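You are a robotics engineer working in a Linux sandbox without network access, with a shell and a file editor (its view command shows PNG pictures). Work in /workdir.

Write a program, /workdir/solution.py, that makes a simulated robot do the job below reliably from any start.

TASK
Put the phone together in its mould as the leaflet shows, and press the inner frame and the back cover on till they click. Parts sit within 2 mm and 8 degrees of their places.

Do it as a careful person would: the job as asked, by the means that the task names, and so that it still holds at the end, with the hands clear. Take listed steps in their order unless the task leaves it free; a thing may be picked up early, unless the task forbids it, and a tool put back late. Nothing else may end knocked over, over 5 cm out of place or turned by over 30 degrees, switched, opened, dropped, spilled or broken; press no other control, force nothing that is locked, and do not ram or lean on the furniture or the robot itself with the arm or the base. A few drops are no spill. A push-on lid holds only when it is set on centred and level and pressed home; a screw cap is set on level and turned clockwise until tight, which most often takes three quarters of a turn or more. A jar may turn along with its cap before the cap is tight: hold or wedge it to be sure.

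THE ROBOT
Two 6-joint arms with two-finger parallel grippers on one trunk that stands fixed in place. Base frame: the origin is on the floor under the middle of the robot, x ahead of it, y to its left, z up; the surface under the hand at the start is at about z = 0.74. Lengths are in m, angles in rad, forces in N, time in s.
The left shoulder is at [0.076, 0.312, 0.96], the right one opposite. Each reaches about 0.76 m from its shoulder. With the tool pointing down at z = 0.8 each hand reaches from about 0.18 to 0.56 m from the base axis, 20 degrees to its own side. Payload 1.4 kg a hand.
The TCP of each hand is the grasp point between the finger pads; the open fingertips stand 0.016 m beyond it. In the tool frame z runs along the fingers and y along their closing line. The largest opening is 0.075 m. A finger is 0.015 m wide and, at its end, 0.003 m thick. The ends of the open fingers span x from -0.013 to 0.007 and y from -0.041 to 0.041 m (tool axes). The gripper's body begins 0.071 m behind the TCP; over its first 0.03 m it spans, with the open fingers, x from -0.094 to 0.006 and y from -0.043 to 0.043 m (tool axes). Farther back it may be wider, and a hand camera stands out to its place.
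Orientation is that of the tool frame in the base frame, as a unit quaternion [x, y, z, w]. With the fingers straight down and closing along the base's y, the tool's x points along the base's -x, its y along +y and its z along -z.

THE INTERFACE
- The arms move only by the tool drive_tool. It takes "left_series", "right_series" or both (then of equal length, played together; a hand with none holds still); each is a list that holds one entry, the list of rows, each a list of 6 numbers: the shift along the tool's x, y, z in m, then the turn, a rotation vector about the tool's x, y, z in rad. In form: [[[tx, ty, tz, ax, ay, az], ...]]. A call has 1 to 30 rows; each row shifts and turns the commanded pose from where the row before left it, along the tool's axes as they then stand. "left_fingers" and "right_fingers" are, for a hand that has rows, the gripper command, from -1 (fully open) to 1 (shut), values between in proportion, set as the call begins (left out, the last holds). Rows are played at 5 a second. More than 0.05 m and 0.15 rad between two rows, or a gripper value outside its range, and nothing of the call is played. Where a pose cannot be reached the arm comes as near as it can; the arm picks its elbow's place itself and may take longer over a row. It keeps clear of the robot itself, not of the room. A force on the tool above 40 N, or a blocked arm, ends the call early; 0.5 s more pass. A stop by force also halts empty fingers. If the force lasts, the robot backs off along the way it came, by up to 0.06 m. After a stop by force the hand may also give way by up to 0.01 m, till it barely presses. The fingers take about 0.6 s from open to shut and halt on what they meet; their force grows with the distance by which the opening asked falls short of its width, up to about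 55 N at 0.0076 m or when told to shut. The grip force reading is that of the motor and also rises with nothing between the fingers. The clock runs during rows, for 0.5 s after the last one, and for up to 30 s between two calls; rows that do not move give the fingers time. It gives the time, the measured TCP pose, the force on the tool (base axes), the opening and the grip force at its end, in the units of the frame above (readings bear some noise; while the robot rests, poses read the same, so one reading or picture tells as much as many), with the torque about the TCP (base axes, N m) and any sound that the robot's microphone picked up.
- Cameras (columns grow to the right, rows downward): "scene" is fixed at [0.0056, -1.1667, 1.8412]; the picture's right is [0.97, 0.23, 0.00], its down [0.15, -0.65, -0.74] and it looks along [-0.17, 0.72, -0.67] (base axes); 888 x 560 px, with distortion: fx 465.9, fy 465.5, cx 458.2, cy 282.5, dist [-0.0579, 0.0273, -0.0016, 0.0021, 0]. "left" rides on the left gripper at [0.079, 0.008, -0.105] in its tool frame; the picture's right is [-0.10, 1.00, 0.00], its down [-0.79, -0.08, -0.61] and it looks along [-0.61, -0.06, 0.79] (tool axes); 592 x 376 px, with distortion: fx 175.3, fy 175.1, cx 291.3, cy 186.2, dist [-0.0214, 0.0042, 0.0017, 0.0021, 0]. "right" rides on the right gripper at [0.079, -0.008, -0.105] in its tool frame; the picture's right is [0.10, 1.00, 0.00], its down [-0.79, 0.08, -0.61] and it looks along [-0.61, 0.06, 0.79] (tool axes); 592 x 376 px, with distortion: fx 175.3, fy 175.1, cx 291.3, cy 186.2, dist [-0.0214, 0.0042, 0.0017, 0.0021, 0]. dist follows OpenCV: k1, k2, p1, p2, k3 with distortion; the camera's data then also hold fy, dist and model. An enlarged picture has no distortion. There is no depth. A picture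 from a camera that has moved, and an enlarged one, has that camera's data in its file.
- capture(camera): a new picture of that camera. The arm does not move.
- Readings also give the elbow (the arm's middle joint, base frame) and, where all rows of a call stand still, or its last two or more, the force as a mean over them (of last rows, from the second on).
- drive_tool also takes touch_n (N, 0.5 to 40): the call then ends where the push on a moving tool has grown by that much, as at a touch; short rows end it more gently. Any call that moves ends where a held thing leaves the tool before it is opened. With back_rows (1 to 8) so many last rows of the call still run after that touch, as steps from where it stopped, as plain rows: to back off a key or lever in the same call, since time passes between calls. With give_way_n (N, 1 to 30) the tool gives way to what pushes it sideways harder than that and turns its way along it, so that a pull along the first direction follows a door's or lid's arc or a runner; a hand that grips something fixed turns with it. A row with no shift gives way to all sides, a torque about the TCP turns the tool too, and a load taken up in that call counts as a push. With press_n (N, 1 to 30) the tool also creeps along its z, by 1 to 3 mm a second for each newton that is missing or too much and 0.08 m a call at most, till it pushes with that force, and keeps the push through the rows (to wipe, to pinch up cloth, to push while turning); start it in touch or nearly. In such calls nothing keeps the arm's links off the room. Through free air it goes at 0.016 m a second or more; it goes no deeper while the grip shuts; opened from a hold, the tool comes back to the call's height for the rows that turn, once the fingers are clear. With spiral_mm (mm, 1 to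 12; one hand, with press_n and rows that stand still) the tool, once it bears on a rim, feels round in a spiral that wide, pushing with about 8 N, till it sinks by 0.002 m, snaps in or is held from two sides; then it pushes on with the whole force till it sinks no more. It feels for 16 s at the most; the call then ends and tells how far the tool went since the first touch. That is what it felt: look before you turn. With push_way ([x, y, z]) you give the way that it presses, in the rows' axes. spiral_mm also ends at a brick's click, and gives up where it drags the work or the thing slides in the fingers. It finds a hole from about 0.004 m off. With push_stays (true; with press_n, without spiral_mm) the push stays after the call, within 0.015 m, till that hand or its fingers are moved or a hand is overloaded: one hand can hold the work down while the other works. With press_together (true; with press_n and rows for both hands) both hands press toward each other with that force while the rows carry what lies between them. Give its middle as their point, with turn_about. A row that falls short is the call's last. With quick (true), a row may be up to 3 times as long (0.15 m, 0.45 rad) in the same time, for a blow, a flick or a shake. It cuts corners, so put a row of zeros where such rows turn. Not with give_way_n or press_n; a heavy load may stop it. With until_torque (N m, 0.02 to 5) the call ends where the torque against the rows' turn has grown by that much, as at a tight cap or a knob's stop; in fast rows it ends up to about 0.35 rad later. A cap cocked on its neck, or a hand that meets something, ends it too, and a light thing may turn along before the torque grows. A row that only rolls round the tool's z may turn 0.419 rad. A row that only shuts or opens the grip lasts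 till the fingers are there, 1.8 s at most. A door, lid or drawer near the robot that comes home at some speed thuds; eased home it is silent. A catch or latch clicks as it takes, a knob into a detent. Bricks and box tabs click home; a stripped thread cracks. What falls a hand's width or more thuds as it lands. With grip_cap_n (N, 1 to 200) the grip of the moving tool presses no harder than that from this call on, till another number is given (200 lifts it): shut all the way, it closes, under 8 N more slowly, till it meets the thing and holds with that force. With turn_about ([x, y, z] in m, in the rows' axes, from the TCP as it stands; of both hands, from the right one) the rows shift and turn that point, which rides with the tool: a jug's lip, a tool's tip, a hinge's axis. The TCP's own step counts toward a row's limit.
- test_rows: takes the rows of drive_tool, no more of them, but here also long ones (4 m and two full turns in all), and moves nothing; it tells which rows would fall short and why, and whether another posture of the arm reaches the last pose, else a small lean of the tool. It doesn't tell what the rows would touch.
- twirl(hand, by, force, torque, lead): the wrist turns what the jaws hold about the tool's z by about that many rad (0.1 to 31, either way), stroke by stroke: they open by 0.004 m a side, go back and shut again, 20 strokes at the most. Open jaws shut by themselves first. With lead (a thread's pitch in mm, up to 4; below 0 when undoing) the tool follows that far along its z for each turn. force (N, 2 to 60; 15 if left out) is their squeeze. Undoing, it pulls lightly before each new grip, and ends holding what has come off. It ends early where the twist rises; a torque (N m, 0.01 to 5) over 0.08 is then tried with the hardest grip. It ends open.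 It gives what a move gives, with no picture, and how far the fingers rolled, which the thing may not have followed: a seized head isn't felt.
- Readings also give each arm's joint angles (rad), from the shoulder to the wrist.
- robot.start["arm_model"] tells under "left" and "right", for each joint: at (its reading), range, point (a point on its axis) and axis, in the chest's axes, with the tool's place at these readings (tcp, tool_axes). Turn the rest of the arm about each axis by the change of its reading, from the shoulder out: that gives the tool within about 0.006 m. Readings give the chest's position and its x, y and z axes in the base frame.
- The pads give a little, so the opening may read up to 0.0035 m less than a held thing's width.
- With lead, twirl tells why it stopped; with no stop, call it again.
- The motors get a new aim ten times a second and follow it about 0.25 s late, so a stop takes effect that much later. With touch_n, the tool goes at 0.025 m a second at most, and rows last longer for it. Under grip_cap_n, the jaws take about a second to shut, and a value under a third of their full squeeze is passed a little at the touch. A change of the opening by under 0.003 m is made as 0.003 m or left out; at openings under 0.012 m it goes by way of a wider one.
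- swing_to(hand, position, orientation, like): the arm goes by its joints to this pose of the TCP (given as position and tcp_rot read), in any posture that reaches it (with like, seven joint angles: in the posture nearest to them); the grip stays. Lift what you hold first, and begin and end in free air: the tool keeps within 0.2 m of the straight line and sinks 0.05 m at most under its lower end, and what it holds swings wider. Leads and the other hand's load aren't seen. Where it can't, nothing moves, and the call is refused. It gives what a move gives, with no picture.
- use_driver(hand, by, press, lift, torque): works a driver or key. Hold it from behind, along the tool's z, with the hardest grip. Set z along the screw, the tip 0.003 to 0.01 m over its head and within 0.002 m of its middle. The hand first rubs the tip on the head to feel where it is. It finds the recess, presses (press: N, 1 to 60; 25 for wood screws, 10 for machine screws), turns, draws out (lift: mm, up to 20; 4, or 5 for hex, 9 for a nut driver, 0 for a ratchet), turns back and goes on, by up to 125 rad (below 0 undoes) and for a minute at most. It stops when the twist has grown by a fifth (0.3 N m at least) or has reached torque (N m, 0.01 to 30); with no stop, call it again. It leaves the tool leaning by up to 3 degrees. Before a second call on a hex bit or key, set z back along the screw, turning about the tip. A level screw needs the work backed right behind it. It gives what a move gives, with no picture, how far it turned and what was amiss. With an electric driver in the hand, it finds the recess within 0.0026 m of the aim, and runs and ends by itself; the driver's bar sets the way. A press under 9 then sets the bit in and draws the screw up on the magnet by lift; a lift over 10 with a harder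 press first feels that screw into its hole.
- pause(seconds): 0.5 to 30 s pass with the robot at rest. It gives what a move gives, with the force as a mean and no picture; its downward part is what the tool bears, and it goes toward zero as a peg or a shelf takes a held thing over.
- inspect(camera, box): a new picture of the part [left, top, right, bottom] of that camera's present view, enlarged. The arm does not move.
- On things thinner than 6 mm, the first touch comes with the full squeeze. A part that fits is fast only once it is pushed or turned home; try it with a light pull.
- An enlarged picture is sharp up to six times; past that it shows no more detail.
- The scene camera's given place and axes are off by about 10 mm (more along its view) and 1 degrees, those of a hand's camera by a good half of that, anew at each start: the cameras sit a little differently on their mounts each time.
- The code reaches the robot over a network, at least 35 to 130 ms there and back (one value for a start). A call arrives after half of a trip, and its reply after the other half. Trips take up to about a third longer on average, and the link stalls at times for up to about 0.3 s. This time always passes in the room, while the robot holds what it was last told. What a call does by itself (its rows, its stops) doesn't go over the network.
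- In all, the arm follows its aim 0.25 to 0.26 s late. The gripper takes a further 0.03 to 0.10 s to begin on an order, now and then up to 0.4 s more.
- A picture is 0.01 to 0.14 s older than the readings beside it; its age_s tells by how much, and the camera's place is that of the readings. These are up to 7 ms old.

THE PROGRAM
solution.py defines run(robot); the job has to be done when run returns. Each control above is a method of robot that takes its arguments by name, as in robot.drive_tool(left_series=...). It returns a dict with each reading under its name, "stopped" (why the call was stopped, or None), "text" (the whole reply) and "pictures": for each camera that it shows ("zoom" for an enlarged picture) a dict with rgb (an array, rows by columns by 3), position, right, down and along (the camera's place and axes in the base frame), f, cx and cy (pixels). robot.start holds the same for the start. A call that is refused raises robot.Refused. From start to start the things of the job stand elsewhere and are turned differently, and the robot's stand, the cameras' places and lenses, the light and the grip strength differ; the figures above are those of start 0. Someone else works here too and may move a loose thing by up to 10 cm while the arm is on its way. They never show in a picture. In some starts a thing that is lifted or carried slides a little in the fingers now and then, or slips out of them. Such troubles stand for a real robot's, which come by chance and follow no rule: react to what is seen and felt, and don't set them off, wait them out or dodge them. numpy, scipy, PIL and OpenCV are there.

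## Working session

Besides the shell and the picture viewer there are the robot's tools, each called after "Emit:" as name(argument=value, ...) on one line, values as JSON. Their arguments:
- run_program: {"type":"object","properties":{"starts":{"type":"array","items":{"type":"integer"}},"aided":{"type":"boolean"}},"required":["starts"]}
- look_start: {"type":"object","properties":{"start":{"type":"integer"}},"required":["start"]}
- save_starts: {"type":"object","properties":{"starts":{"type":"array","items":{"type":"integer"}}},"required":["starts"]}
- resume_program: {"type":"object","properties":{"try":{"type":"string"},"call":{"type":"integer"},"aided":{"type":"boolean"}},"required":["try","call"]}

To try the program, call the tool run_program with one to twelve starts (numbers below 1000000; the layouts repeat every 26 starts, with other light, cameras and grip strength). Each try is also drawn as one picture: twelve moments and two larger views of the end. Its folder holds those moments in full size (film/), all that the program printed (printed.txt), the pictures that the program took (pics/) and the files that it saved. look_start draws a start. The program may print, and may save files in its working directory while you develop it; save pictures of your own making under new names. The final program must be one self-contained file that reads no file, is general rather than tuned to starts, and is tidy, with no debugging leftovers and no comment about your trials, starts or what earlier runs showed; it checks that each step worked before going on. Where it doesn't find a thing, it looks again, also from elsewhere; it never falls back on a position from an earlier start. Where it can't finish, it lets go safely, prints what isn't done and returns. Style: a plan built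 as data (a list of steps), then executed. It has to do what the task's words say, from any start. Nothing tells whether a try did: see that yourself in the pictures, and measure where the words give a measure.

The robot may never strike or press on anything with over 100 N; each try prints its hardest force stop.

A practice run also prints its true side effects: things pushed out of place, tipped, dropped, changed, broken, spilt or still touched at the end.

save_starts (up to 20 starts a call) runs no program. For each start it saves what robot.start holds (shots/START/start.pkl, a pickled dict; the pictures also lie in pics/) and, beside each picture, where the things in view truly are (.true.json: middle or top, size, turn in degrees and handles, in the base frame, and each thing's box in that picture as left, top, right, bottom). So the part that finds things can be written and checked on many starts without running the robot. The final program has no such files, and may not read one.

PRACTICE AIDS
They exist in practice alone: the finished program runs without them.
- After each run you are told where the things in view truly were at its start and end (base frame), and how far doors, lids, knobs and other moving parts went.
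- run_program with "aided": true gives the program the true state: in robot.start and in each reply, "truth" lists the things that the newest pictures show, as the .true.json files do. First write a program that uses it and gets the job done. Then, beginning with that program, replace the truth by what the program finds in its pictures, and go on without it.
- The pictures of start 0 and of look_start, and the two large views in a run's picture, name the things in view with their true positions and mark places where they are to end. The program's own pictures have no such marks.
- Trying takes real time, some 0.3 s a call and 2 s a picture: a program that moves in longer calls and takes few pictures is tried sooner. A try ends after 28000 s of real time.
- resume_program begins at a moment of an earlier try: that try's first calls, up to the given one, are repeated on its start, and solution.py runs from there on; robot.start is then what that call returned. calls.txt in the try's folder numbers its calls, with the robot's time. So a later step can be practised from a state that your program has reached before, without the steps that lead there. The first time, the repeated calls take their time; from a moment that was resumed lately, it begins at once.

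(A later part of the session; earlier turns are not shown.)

```bash
cd /workdir && cat src/20_models.py src/30_kin.py
```

```text
# ---------------------------------------------------------------- the phone

TABLE, MAT, PEDESTAL, FLOOR, RIB_TOP, RIM_TOP, GUIDE_TOP = -13.0, -10.0, -3.2, 2.0, 3.8, 4.5, 10.0
PLAY = 0.3
BLUE, METAL, BLACK = (15, 75, 170), (150, 158, 172), (36, 38, 44)
CORNERS = list(itertools.product((-1, 1), repeat=2))


@dataclass(eq=False)
class Part:
    """A part's frame has its origin in the middle of its underside."""
    name: str
    size: tuple
    place: tuple
    paint: list
    marks: Edges           # the edges that show against any ground
    outline: Edges = None  # those that its pocket hides
    symmetry: int = 1      # how many of its turns look alike; 0 for all
    ribs: str = ""         # the sides on which its pocket's rib stands free
    holds: list = None     # what it can be taken by, the best first: x, y, length, width, the fingertips' height, top
    proud: float = 0.0     # how far it stands above its place till it is pressed on
    hover: float = 2.2     # how far above its place it is let go, if the fingers have room

    def __post_init__(self):
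        self.holds = self.holds or [(0, 0, *self.size[:2], 0.7, self.size[2])]
        self.edges = self.marks + self.outline if self.outline else self.marks
        self.seat, self.solid = flat(*self.place), block(*self.holds[0][:4], 0, self.size[2])

    def box(self, margin=0.0):
        w, h = np.array(self.size[:2]) / 2 + margin
        return np.r_[area(-w, w, -h, h, 0, 2), area(-w, w, -h, h, self.size[2], 2)]


def logic_board():
    shields = [patch(-2.9, 13, *span, [(0, 3.5)], ANY) for span in ((4.6, 16.4), (-17.4, 1.4))]
    plugs = [patch(-13.5, -11.75, *span, [(0, 2.55)], WARM, 0.5, sides="NSE") for span in ((7.5, 14.65), (-4.55, 2.65))]
    return Part("logic board", (30, 39, 3.5), (45, -11, FLOOR),
                [((45, 95, 65), area(-13, -5, -18, 18, 1)), (METAL, area(-1, 11, -15, 14, 3))],
                join(shields + plugs), rect(0, 0, 30, 39, [(0, 0.5), (0, 1.3)], GREEN, 2),
                ribs="NE", holds=[(5, -0.5, 16, 34, 2.1, 3.5)])


def charging_board():
    marks = (patch(-11.9, -0.75, 5.05, 10.95, [(0, 1.4), (0, 3.9)], DARK, step=0.7, sides="NSE")
             + patch(-12, -5.2, -11.9, -4.35, [(0, 1.4), (0, 3.9)], ANY, 1.5, 0.7, "NSE"))
    return Part("charging board", (24, 28, 4), (-59, 16.5, FLOOR),
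                [((190, 140, 50), area(1, 10, -12, 12, 1)), (BLACK, area(-10, -2, 6.5, 9.5, 4, 2))],
                marks, rect(0, 0, 24, 28, [(0, 0.5), (0, 1.2)], WARM, 2, 1),
                ribs="S", holds=[(-6.5, -0.6, 11, 23, 2.3, 3.9)])


def camera(name, width, height, can, lens, x, y, ribs):
    marks = (disc(0, 0, lens, [(0, can + 0.2), (0, height)], DARK, 32)
             + rect(0, 0, width - 0.2, width - 0.2, [(0, can)], ANY, step=width / 14))
    return Part(name, (width, width, height), (x, y, FLOOR),
                [(BLACK, ring(0.58 * lens, 0.58 * lens, height, 3)), (METAL, ring(0.78 * width, 0.78 * width, can, 2))],
                marks, symmetry=4, ribs=ribs, holds=[(0, 0, width, width, can / 5 - 0.1, can)])


def sounder(name, size, plate, x, y):
    return Part(name, (*size, 4), (x, y, FLOOR),
                [(BLACK, ring(*np.add(size, plate) / 2, 4)), (METAL, ring(*np.multiply(plate, 0.6), 4, 3))],
                rect(0, 0, *plate, [(0, 4)], BRIGHT, 1.3, sum(plate) / 35),
                rect(0, 0, *size, [(0, 0.4), (0, 3.6)], DARK, 1.2, sum(size) / 30), symmetry=2, ribs="N")


def motor():
    return Part("motor", (10, 10, 4), (-59, -4.7, FLOOR), [((145, 35, 35), area(-2, 2, -2, 2, 4))],
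                disc(0, 0, 7.6, [(0, 4)], RED, 32) + disc(0, 0, 10.05, [(0, 3.55)], ANY, 32), symmetry=0, ribs="EW")


def battery():
    marks = patch(-5.37, 25, -22.5, -13.44, [(0, 3.95)], BRIGHT) + rect(33, 9, 4, 36, [(0, 4)], WARM, 0, 1, "W")
    outline = (rect(-2, 0, 66, 55.6, [(0, 0.3), (0, 3.7)], DARK, 2, 2, "NSW")
               + rect(33, 0, 4, 56, [(0, 0), (0, 4)], WARM, 2, 2, "E"))
    return Part("battery", (70, 56, 4), (-8, 0, FLOOR),
                [(BLACK, area(-31, 27, -9, 24, 4)), ((190, 165, 50), area(33, 33, 0, 25, 4))], marks, outline)


def inner_frame():
    contacts = [rect(x, y, 3.25, 2.3, [(0, 4)], WARM, 0.5, 1) for x in (-68, -50, 67.5) for y in (-5.8, -25.8)]
    outline = (rect(0, 0, 150, 68, [(0, 0.5), (0, 3.3)], DARK, 9, 3)
               + rect(-8.27, 0, 71.8, 64.9, [(0, 3), (0, 3.8)], DARK, 7, 3, "EW", True))
    return Part("inner frame", (150, 68, 4), (0, 0, 4.0),
                [((42, 48, 90), np.r_[area(-71, -48, 0, 28, 4), area(31, 70, 5, 9, 4)]),
                 ((105, 112, 150), area(38, 55, -21, -2, 4))],
                join(contacts) + patch(34.6, 58.7, -24.8, 1.2, [(0, 4)], BRIGHT), outline,
                holds=[(0, 0, 150, 68, 0.5, 4), (51.3, 0, 47.4, 20, 0.5, 4)], proud=1.6, hover=4.2)


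def back_cover():
    marks = (patch(34.67, 72.4, 9.68, 30.4, [(0, 1.5), (0, 3.4)], ANY, 4.5)
             + disc(45, 21, 9, [(0, 3.6)], BRIGHT) + disc(63.5, 21, 12.15, [(0, 3.6)], BRIGHT)
             + rect(0, 0, 150, 68, [(0, 0), (0, 1.5)], WARM, 9, 2.5))
    return Part("back cover", (150, 68, 1.5), (0, 0, 7.5),
                [((200, 105, 60), area(-68, 68, -28, 4, 1.5, 5)), (BLACK, area(53, 55, 12, 29, 3.4, 3))], marks,
                holds=[(0, 0, 150, 68, -1.2, 1.5), (53.5, 20, 37.7, 20.7, 2.1, 3.4)], proud=1.2)


INNER_PARTS = [
    logic_board(), charging_board(),
    camera("large camera", 15, 5.4, 3.85, 11.95, 63.5, 21, "SW"),
    camera("small camera", 11, 5.05, 3.6, 8.3, 45, 21, "NSEW"),
    sounder("earpiece", (8.5, 15), (5.35, 10.55), 67.5, -21),
    camera("selfie camera", 8, 4.1, 2.9, 5.45, 67.5, -3.5, "NS"),
    motor(), sounder("loudspeaker", (24, 19), (15.05, 13.5), -59, -21.5), battery(),
]
FRAME, COVER = inner_frame(), back_cover()
PARTS = INNER_PARTS + [FRAME, COVER]
GUIDES = [solid for a, b in CORNERS for solid in (block(69 * a, 37.3 * b, 24.6, 6, 0, GUIDE_TOP),
                                                  block(78.3 * a, 28.8 * b, 6, 23, 0, GUIDE_TOP))]
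WALLS = ([block(0, 0, 184, 102, MAT, 0), block(0, 0, 150, 68, 0, RIB_TOP)]
         + [block(0, 33 * side, 150, 2, 0, RIM_TOP) for side in (-1, 1)]
         + [block(74 * side, 0, 2, 68, 0, RIM_TOP) for side in (-1, 1)])
GROUND = [block(0, 0, 480, 270, TABLE, MAT), block(0, 0, 4000, 4000, TABLE - 20, TABLE)]


def guide_edges():
    wall, found = [(0, 0), (0, GUIDE_TOP)], []
    for a, b in CORNERS:
        found += [line((58 * a, 40.3 * b), (79 * a, 40.3 * b), (0, b), wall, DARK, 2),
                  line((81.3 * a, 18.5 * b), (81.3 * a, 38 * b), (a, 0), wall, DARK, 2),
                  line((56.7 * a, 37.3 * b), (56.7 * a, 39.5 * b), (-a, 0), wall, DARK, 1),
                  line((78.3 * a, 17.4 * b), (80.5 * a, 17.4 * b), (0, -b), wall, DARK, 1)]
    return join(found)


def chassis_edges():
    found = [rect(-8, 16 * side, 60, 9, [(0, FLOOR + 0.05)], BRIGHT, step=2) for side in (-1, 1)]
    found.append(rect(0, 0, 150, 68, [(0, 0), (0, RIM_TOP - 0.8), (-0.7, RIM_TOP - 0.1)], DARK, trim=20, step=2.5))
    for part in INNER_PARTS:
        box = (*part.place[:2], part.size[0] + 2 * PLAY, part.size[1] + 2 * PLAY)
        step = 1.2 + part.size[0] / 40
        found.append(rect(*box, [(0, FLOOR), (0, FLOOR + 1.3), (-0.6, RIB_TOP)], DARK, 1.2, step, hole=True))
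        if part.ribs:
            found.append(rect(*box, [(1, FLOOR), (1, RIB_TOP)], DARK, 0.5, step, part.ribs))
    return join(found)


PLATE = rect(0, 0, 184, 102, [(-0.87, -0.2), (-0.1, -0.97)], WARM, trim=8, step=2.5)
MOULD, CHASSIS = PLATE + guide_edges(), chassis_edges()
PLATE_PAINT = [(METAL, ring(172, 92, 0)), (BLUE, ring(205, 122, MAT))]
MAT_EDGE = rect(0, 0, 479.8, 269.7, [(0, -11.9), (0, -10.7)], COOL, trim=10, step=3)
RULER = edges(np.c_[np.linspace(-220, 220, 89), np.full(89, -126)], np.tile((1, 0), (89, 1)), [(0, MAT - 0.1)], STROKE)
MAT_PAINT = [(BLUE, ring(440, 230, MAT, 7)), (BLUE, ring(360, 160, MAT))]


# ---------------------------------------------------------------- the hand, in the tool's frame

TIP, FRONT, WIDEST = 16.0, 5.05, 75.0
DOWN = pose(turn=(0, np.pi, 0))
# Cross-sections of a finger: z, the x of its back, its thickness.
FINGER = np.array([(TIP, -6.52, 2.69), (-11.7, -29.7, 7.53), (-30, -45, 14.95), (-71, -80, 32)])


def finger_corners(opening, side, section):
    z, back, thickness = FINGER[section]
    pad = opening / 2 + 0.13
    return np.array([(x, side * y, z) for x in (FRONT, back) for y in (pad, pad + thickness)])


def finger_edges(opening):
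    found = []
    for side in (-1, 1):
        tip, knee, root = (finger_corners(opening, side, k) for k in range(3))
        outward = np.array([0.0, side, 0])
        found += [ridge(tip[1], knee[1], outward, 20), ridge(knee[1], root[1], outward, 20),
                  ridge(tip[0], tip[1], np.array([0.5, 0, 1]), 6),
                  ridge(tip[0], tip[2], -outward, 10), ridge(tip[2], knee[2], -outward, 20)]
    return join(found)


def finger_points(closed, opened):
    """Points of the space that the fingers' ends sweep between two openings."""
    points = []
    for z in TIP - np.array([0, 1.5, 3, 5, 8, 12, 20]):
        back, thickness = (np.interp(-z, -FINGER[:, 0], FINGER[:, k]) for k in (1, 2))
        points.append(area(back, FRONT, closed / 2, opened / 2 + thickness, z, 5))
    return np.concatenate(points + [p * (1, -1, 1) for p in points])


def hand_solids(opening):
    fingers = [hull(np.r_[finger_corners(opening, side, k), finger_corners(opening, side, k + 1)])
               for side in (-1, 1) for k in range(3)]
    return fingers + [block(-44, 0, 100, 90, -200, -71)]


def camera_mount(side):
    s = 1 if side == "right" else -1
    return from_axes([[0.0967 * s, 0.9953, 0], [-0.7871, 0.0768 * s, -0.6121], [-0.6092, 0.0588 * s, 0.7908]],
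                     (79, -7.4 * s, -104.75))


# ---------------------------------------------------------------- kinematics

class Chain:
    """The six joints of an arm, as its readings describe them."""
    JOINTS = [0, 1, 3, 4, 5, 6]

    def __init__(self, start, side):
        model = start["arm_model"][side]
        chest = pose(1000 * np.array(start["chest position"]))
        self.zero = np.array(model["at"])[self.JOINTS]
        self.low, self.high = np.array(model["range"])[self.JOINTS].T
        self.points = carry(chest, 1000 * np.array(model["point"])[self.JOINTS])
        self.axes = unit(np.array(model["axis"])[self.JOINTS])
        self.tool = chest @ from_axes(model["tool_axes"], 1000 * np.array(model["tcp"]))

    def links(self, q):
        T, frames = np.eye(4), []
        for point, axis, angle in zip(self.points, self.axes, q - self.zero):
            step = pose(turn=axis * angle)
            step[:3, 3] = point - step[:3, :3] @ point
            T = T @ step
            frames.append(T)
        return np.array(frames)

    def forward(self, q):
        return self.links(q)[-1] @ self.tool

    def with_slopes(self, q):
        """The tool's pose, and its shift and turn (base axes) for each joint."""
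        frames = self.links(q)
        T = frames[-1] @ self.tool
        axes = np.einsum("nij,nj->ni", frames[:, :3, :3], self.axes)
        points = np.einsum("nij,nj->ni", frames[:, :3, :3], self.points) + frames[:, :3, 3]
        return T, np.r_[np.cross(axes, T[:3, 3] - points).T, axes.T]

    def guess(self, T):
        """A posture with the elbow up from which to solve for T."""
        out = T[:2, 3] - self.points[0, :2]
        bearing, way = np.arctan2(out[1], out[0]), np.sign(self.axes[0, 2])
        return np.array([bearing * way, 0.9, 1.2, 1.0, np.pi / 2, wrap(bearing - yaw_of(T) - np.pi) * way])

    def solve(self, goal, q=None):
        """Joint angles for a tool pose, or None if it is out of reach."""
        q = self.guess(goal) if q is None else np.array(q, float)
        weights = np.array([1, 1, 1, 200, 200, 200])
        for _ in range(25):
            T, slopes = self.with_slopes(q)
            turn = cv2.Rodrigues(goal[:3, :3] @ T[:3, :3].T)[0].ravel()
            miss = np.r_[goal[:3, 3] - T[:3, 3], turn] * weights
            if np.abs(miss).max() < 0.005:
                return q
            slopes = slopes * weights[:, None]
            step = np.linalg.solve(slopes.T @ slopes + np.eye(6), slopes.T @ miss)
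            q = q + step / max(1, np.abs(step).max() / 0.4)
        return None

    def room(self, q):
        """How far (rad) a posture is from the joints' ends and from a stretched elbow."""
        return -1.0 if q is None else min((q - self.low).min(), (self.high - q).min(), q[2] - 0.3)


class Errors:
    """The way in which an arm's true pose in the work frame differs from its readings: the joints' offsets,
    their sag under the arm's weight, the camera's skew about the fingertips, and the work frame's place."""
    OFFSET, SAG, SKEW, WORK = slice(0, 6), slice(6, 12), slice(12, 14), slice(14, 18)
    DOUBT = np.r_[[1.2 * DEG] * 5, 4 * DEG, [0.8 * DEG] * 6, [0.5 * DEG] * 2, 20, 20, 3, 5 * DEG]

    def __init__(self, chain, work):
        self.chain, self.work, self.last = chain, work, None
        self.x = np.zeros(len(self.DOUBT))

    def frame(self, x=None):
        return self.work @ flat(*(self.x if x is None else x)[self.WORK])

    def offsets(self, q, x):
        return x[self.OFFSET] + x[self.SAG] * self.chain.with_slopes(q)[1][2] / 400

    def skew(self, x):
        return about(np.eye(4), (0, 0, TIP), (*x[self.SKEW], 0))

    def tool(self, q, x=None):
        x = self.x if x is None else x
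        return inv(self.frame(x)) @ self.chain.forward(q + self.offsets(q, x)) @ self.skew(x)

    def posture(self, T):
        """The joint readings at which the tool truly has the pose T, or None."""
        true = self.chain.solve(self.frame() @ T @ inv(self.skew(self.x)))
        if true is None:
            return None
        return true - self.offsets(true - self.offsets(true, self.x), self.x)

    def drift(self, q):
        """How far the errors may have changed on the way since the last sighting."""
        way = np.zeros(6) if self.last is None else np.abs(q - self.last)
        self.last = q
        return np.r_[0.04 * DEG + 0.25 * DEG * np.sqrt(way + 0.3 * way.max()), np.zeros(len(self.x) - 6)]


class Belief:
    """One Kalman filter for the errors of the arms and the poses of the things on the bench."""

    def __init__(self):
        self.P, self.slots, self.poses = np.zeros((0, 0)), {}, {}

    def reset(self, member, doubt):
        if member not in self.slots:
            self.slots[member] = slice(len(self.P), len(self.P) + len(doubt))
            self.P = np.pad(self.P, (0, len(doubt)))
        self.P[self.slots[member]] = self.P[:, self.slots[member]] = 0
        self.blur(member, doubt)

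    def blur(self, member, doubt):
        self.P[self.slots[member], self.slots[member]] += covariance(doubt)

    def put(self, thing, T, doubt):
        self.poses[thing] = T
        self.reset(thing, doubt)

    def expect(self, arm, thing):
        """The covariance of a thing's pose as seen from an arm's tool."""
        def seen(x):
            return inv(arm.errors.tool(arm.q, x)) @ self.poses[thing]
        x = arm.errors.x
        back, self.H = inv(seen(x)), np.zeros((6, len(self.P)))
        self.H[:, self.slots[arm]] = np.array([twist(back @ seen(x + e)) for e in 1e-5 * np.eye(len(x))]).T / 1e-5
        self.H[:, self.slots[thing]] = np.eye(6)
        return self.H @ self.P @ self.H.T

    def learn(self, arm, thing, seen, doubt):
        """Takes in the thing's pose as seen from the tool, and the doubt to which the expected one has shrunk."""
        before = self.H @ self.P @ self.H.T
        gain = self.P @ self.H.T @ np.linalg.inv(before)
        for _ in range(3):
            change = gain @ twist(inv(self.poses[thing]) @ arm.tool @ seen)
            for member, slot in self.slots.items():
                if member in self.poses:
                    self.poses[member] = self.poses[member] @ pose(*change[slot].reshape(2, 3))
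                else:
                    member.errors.x = member.errors.x + change[slot]
        self.P = self.P - gain @ (before - doubt) @ gain.T
        self.P = (self.P + self.P.T) / 2
```

```bash
cd /workdir && cat src/90_dev.py; cat dev/build.py; python3 dev/build.py
```

```text
import pickle, time, traceback, copy, base64, zlib
np.set_printoptions(precision=2, suppress=True, linewidth=220)
D6 = np.array([1, 1, 1, 1 / DEG, 1 / DEG, 1 / DEG])
LOG, LOOKS, CALLS, FITS, BENCH, PENDING = [], [], [0], [None], [None], []


def show(w):
    if isinstance(w, (float, np.floating)):
        return "%.2f" % w
    if isinstance(w, np.ndarray) and w.shape == (6,):
        return "[" + " ".join("%.2f" % v for v in w * D6) + "]"
    if isinstance(w, (list, tuple)):
        return "(" + " ".join(show(v) for v in w) + ")"
    if isinstance(w, Part):
        return w.name
    return str(w)


def note(*words):
    LOG.append(" ".join(show(w) for w in words))
    with open("log.txt", "a") as f:
        f.write(LOG[-1] + "\n")


def around(cls, name):
    def deco(f):
        if hasattr(cls, name):
            inner = getattr(cls, name)
            setattr(cls, name, functools.wraps(inner)(lambda self, *a, **k: f(lambda: inner(self, *a, **k), self, *a, **k)))
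    return deco


@around(Sight, "fit")
def _(call, self, model, *a, **k):
    found = call()
    FITS[0] = (model, found, self.T.copy())
    return found


@around(Sight, "seek")
def _(call, self, model, *a, **k):
    found = call()
    FITS[0] = (model, found, self.T.copy())
    return found


@around(Bench, "__init__")
def _(call, self, robot):
    BENCH[0] = self
    call()


@around(Bench, "sight")
def _(call, self, *a):
    sight, arm = call(), self.active
    LOOKS.append(dict(T=sight.T.copy(), solids=sight.solids, pictures=[
        dict(f=p.f, cx=p.centre[0], cy=p.centre[1], png=cv2.imencode(".jpg", p.rgb.astype(np.uint8), [cv2.IMWRITE_JPEG_QUALITY, 96, cv2.IMWRITE_JPEG_SAMPLING_FACTOR, cv2.IMWRITE_JPEG_SAMPLING_FACTOR_444])[1]) for p in sight.pictures],
        mount=arm.mount, side=arm.side, opening=arm.opening, q=arm.q, held=self.held and self.held.name, in_hand=self.in_hand,
        fits=[], fitted=[p.name for p in self.fitted], loose={p.name: self.poses[p] for p in self.loose}, call=CALLS[0]))
    return sight


def keep_fit(name, ok=True):
    if FITS[0] and LOOKS:
        model, found, eye = FITS[0]
        LOOKS[-1]["fits"].append(dict(name=name, ok=ok, model={k: v.astype(np.float32) if v.dtype == float else v for k, v in vars(model).items()} if name not in ("mat", "mould") else None,
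                                      found=vars(found), eye=eye))


@around(Bench, "observe")
def _(call, self, sight, thing, model, *a, **k):
    FITS[0] = None
    ok = call()
    if FITS[0]:
        f = FITS[0][1]
        target = isinstance(thing, Part) and len(a) == 4
        if target or not isinstance(thing, Part):
            keep_fit(show(thing), ok)
            name = show(thing)[:3]
            if thing == "mat":
                name = "rul" if (model.cues == STROKE).all() else "mat" if (model.cues == COOL).all() else "all"
            elif thing == "mould" and not (model.cues == WARM).any():
                name = "cha"
            PENDING.append("%s%s %.2f/%d" % ("" if ok else "!", name, f.share, f.count) + (" " + show(twist(self.poses[thing] if ok else f.T)) if target else ""))
        else:
            PENDING.append("+" if ok else "-")
    return ok


@around(Bench, "look")
def _(call, self, *a, **k):
    arm = self.active
    before, mould = arm.tip, self.poses.get("mould")
    PENDING.clear()
    try:
        return call()
    finally:
        moved = np.linalg.norm((self.mould - mould)[:2, 3]) if mould is not None else 0
        if LOOKS:
            LOOKS[-1].update(tool=arm.tool, mould=self.poses.get("mould"))
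        note(f"  L{len(LOOKS) - 1}{arm.side[0]} t{NOW[0]:.0f} c{CALLS[0]} tip", arm.tip.round(1), "d", (arm.tip - before).round(1), " ".join(PENDING).replace("+ ", "+").replace("- ", "-"), "MOULD MOVED %.1f" % moved if moved > .4 else "")


@around(Bench, "acquire")
def _(call, self, arm):
    call()
    note("acquire", arm.side, twist(inv(camera_mount(arm.side)) @ arm.mount), twist(arm.errors.frame()), "c", CALLS[0])


@around(Bench, "spot_mould")
def _(call, self, *a):
    call()
    note("MOULD", self.mould_known, twist(self.mould) if self.mould_known else "")


@around(Bench, "candidates")
def _(call, self, part, *a):
    found = call()
    note("cand", part, [(f.share, *f.T[:3, 3], yaw_of(f.T) / DEG) for f in found[:3]])
    return found


@around(Hands, "choose_grip")
def _(call, self, part):
    t = time.process_time()
    grip = call()
    lean = twist(inv(grip.spot) @ grip.tool @ DOWN) * D6
    elbows = [grip.arm.errors.posture(T @ grip.tool)[2] for T in (self.lying(part), self.seat(part))]
    note("PICK", part, grip.arm.side, "spot", twist(grip.spot), "roll/pitch", lean[3:5].round(0), "elbows", elbows, "cost", grip.cost, "cpu", time.process_time() - t, "c", CALLS[0])
    self.dev_grip = (part, grip)
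    return grip


@around(Arm, "grip")
def _(call, self):
    b = BENCH[0]
    part, grip = b.dev_grip
    miss = twist(inv(b.lying(part) @ grip.spot) @ self.tool @ inv(grip.tool) @ grip.spot)
    call()
    note("  CLOSED at", miss, "opening", self.opening, "of", grip.width)


@around(Hands, "let_go")
def _(call, self, spare):
    note("  RELEASE", self.held, twist(inv(self.seat(self.held)) @ self.active.tool @ self.in_hand), "spare", spare, "c", CALLS[0])
    call()


HOPS = []


@around(Arm, "hop")
def _(call, self, T):
    call()
    tips = pose((0, 0, TIP))
    HOPS.append((CALLS[0], self.side, self.q, self.posture(T), self.bias, (self.tool @ tips - T @ tips)[:3, 3]))


@around(Hands, "home_in")
def _(call, self, *a):
    n = len(HOPS)
    try:
        call()
    finally:
        e = np.array([h[-1] for h in HOPS[n:]]).reshape(-1, 3)
        note("  HOPS", len(e), "first", e[:1].round(1).ravel(), "rms", np.sqrt((e[1:] ** 2).mean(0)).round(1) if len(e) > 1 else "", "bias", (self.active.bias / DEG).round(1))


@around(Arm, "push")
def _(call, self, *a):
    c = CALLS[0]
    call()
    note("  PUSH clicks", self.clicks, "calls", CALLS[0] - c, "tip", self.tip.round(1))


@around(Arm, "take_aim")
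def _(call, self):
    note("  AIM", self.side, "c", CALLS[0])
    call()


@around(Hands, "view_of_held")
def _(call, self, sight):
    f = call()
    keep_fit("held")
    note("     held %.2f/%d" % (f.share, f.count), self.active.opening, twist(f.T), "to seat", twist(inv(self.seat(self.held)) @ self.active.tool @ self.in_hand))
    return f


@around(Hands, "see_held")
def _(call, self):
    before = self.in_hand
    call()
    if self.in_hand is not before:
        note("  SLID", twist(inv(before) @ self.in_hand))


@around(Hands, "pick")
def _(call, self, part):
    call()
    grip = self.grip
    note("  IN HAND", twist(inv(grip.spot) @ inv(self.in_hand) @ inv(grip.tool) @ grip.spot))


@around(Hands, "offset")
def _(call, self, part):
    T = call()
    sd = np.sqrt(np.diag(self.belief.P[self.belief.slots[part], self.belief.slots[part]]))
    note("  OFFSET", part, twist(T), "sd z", sd[2], "c", CALLS[0])
    return T


@around(Hands, "coax")
def _(call, self, part, offset):
    note("  COAX", part)
    call()


@around(Hands, "lay")
def _(call, self, part):
    save_state(self, part.name)
    return call()


@around(Hands, "press")
def _(call, self, part, opening):
    save_state(self, "press " + part.name)
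    return call()


@around(Hands, "check")
def _(call, self, *parts):
    save_state(self, "check")
    return call()


for step in PLAN:
    step.action = getattr(Hands, step.action.__name__)
NOW = [0]


def trouble_init(self, text):
    Exception.__init__(self, text)
    note("TROUBLE", text, "c", CALLS[0])


Trouble.__init__ = trouble_init


class Counting:
    def __init__(self, robot):
        self.robot, self.start, self.Refused = robot, robot.start, robot.Refused

    def __getattr__(self, name):
        def call(**arguments):
            CALLS[0] += 1
            reply = getattr(self.robot, name)(**arguments)
            NOW[0] = reply.get("time_s", NOW[0])
            if reply.get("heard"):
                note("  HEARD", reply["heard"], "c", CALLS[0])
            return reply
        return call


def all_parts():
    return {p.name: p for p in INNER_PARTS + [FRAME, COVER]}


class Saver(pickle.Pickler):
    def persistent_id(self, x):
        if isinstance(x, Counting):
            return "robot"
        if isinstance(x, Part):
            return "part:" + x.name
        if isinstance(x, type) and globals().get(x.__name__) is x and x.__module__ == Part.__module__:
            return "class:" + x.__name__


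def save_state(bench, tag=""):
    for arm in bench.arms:
        arm.lens = dict(arm.lens, rgb=np.zeros(arm.lens["rgb"].shape[:2] + (0,), np.uint8))
    with open(f"state_{CALLS[0]}.pkl", "wb") as f:
        Saver(f, 2).dump(bench)
    note("STATE", tag, CALLS[0])


def load_state(robot, data, calls):
    import io

    class Loader(pickle.Unpickler):
        def persistent_load(self, x):
            return robot if x == "robot" else all_parts()[x[5:]] if x.startswith("part:") else globals()[x[6:]]
    CALLS[0] = calls
    BENCH[0] = Loader(io.BytesIO(zlib.decompress(base64.b64decode(data)))).load()
    return BENCH[0]


STATE, plain_run, EXPERIMENT = None, run, None


def run(robot):
    robot = Counting(robot)
    try:
        if STATE:
            EXPERIMENT(load_state(robot, *STATE))
        else:
            plain_run(robot)
    except Exception:
        note(traceback.format_exc())
    finally:
        note("END calls", CALLS[0], "cpu", time.process_time())
        pickle.dump(LOOKS, open("looks.pkl", "wb"))
        pickle.dump(HOPS, open("hops.pkl", "wb"))
        print("\n".join(l[-200:] for l in LOG if l.startswith("Traceback")))
"""build.py [exp.py] [run call] : builds solution.py for development"""
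import sys,glob,base64,zlib
a=sys.argv[1:]
s=''.join(open(f).read() for f in sorted(glob.glob('/workdir/src/*.py')))
if a and a[0].endswith('.py'): s+='\n\n'+open(a.pop(0)).read()
if a:
    d=open(glob.glob(f'/workdir/runs/{a[0]}*/state_{a[1]}.pkl')[0],'rb').read()
    s+=f'\nSTATE = ({base64.b64encode(zlib.compress(d))!r}, {a[1]})\n'
open('/workdir/solution.py','w').write(s)
compile(s,'solution.py','exec')
print(len(s))
87314
```

Emit:
run_program(starts=[5])

```text
start 5: the program ran to its end; ended at 1017 s after 745 calls; force stops 0; side effects: none; picture: runs/027_start5/film.png
truly, at the start (base frame, m): green logic board middle [0.338, -0.165, 0.752], turned -87.0 degrees; yellow charging board middle [0.338, 0.125, 0.752], turned -94.0 degrees; large rear camera middle [0.398, -0.155, 0.753], turned -84.0 degrees; small rear camera middle [0.398, -0.215, 0.753], turned -92.0 degrees; tiny selfie camera middle [0.353, -0.22, 0.752], turned -87.0 degrees; earpiece middle [0.313, -0.22, 0.752], turned -94.0 degrees; loudspeaker middle [0.338, 0.185, 0.752], turned -84.0 degrees; vibration motor middle [0.398, 0.125, 0.752], turned -92.0 degrees; slim battery middle [0.501, -0.015, 0.752], turned -87.0 degrees; dark blue inner frame middle [0.498, 0.133, 0.752], turned -90.0 degrees; orange back cover middle [0.498, -0.163, 0.752], turned -90.0 degrees; stripped phone chassis middle [0.393, -0.015, 0.755], turned -90.0 degrees; aluminium phone mould middle [0.393, -0.015, 0.753], turned -90.0 degrees; blue parts mat middle [0.413, -0.015, 0.745], turned -90.0 degrees; phone leaflet middle [0.673, 0.044, 0.873], turned -91.0 degrees
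truly, at the end (base frame, m): green logic board middle [0.383, -0.06, 0.757], turned -90.0 degrees; yellow charging board middle [0.41, 0.044, 0.758], turned -90.0 degrees; large rear camera middle [0.415, -0.078, 0.758], turned -90.0 degrees; small rear camera middle [0.415, -0.06, 0.758], turned -90.0 degrees; tiny selfie camera middle [0.39, -0.082, 0.758], turned -90.0 degrees; loudspeaker middle [0.372, 0.044, 0.758], turned -90.0 degrees; vibration motor middle [0.389, 0.045, 0.757], turned -94.0 degrees; slim battery middle [0.394, -0.006, 0.758], turned -90.0 degrees; dark blue inner frame middle [0.394, -0.015, 0.759], turned -90.0 degrees; orange back cover middle [0.394, -0.015, 0.763], turned -90.0 degrees; red phone middle [0.601, -0.66, 0.807], turned -90.0 degrees
Trouble: the fingers did not shut on the logic board
Trouble: the fingers did not shut on the logic board
Trouble: the fingers did not shut on the logic board
Trouble: the fingers did not shut on the logic board
Trouble: the fingers did not shut on the logic board
The phone is put together.
```

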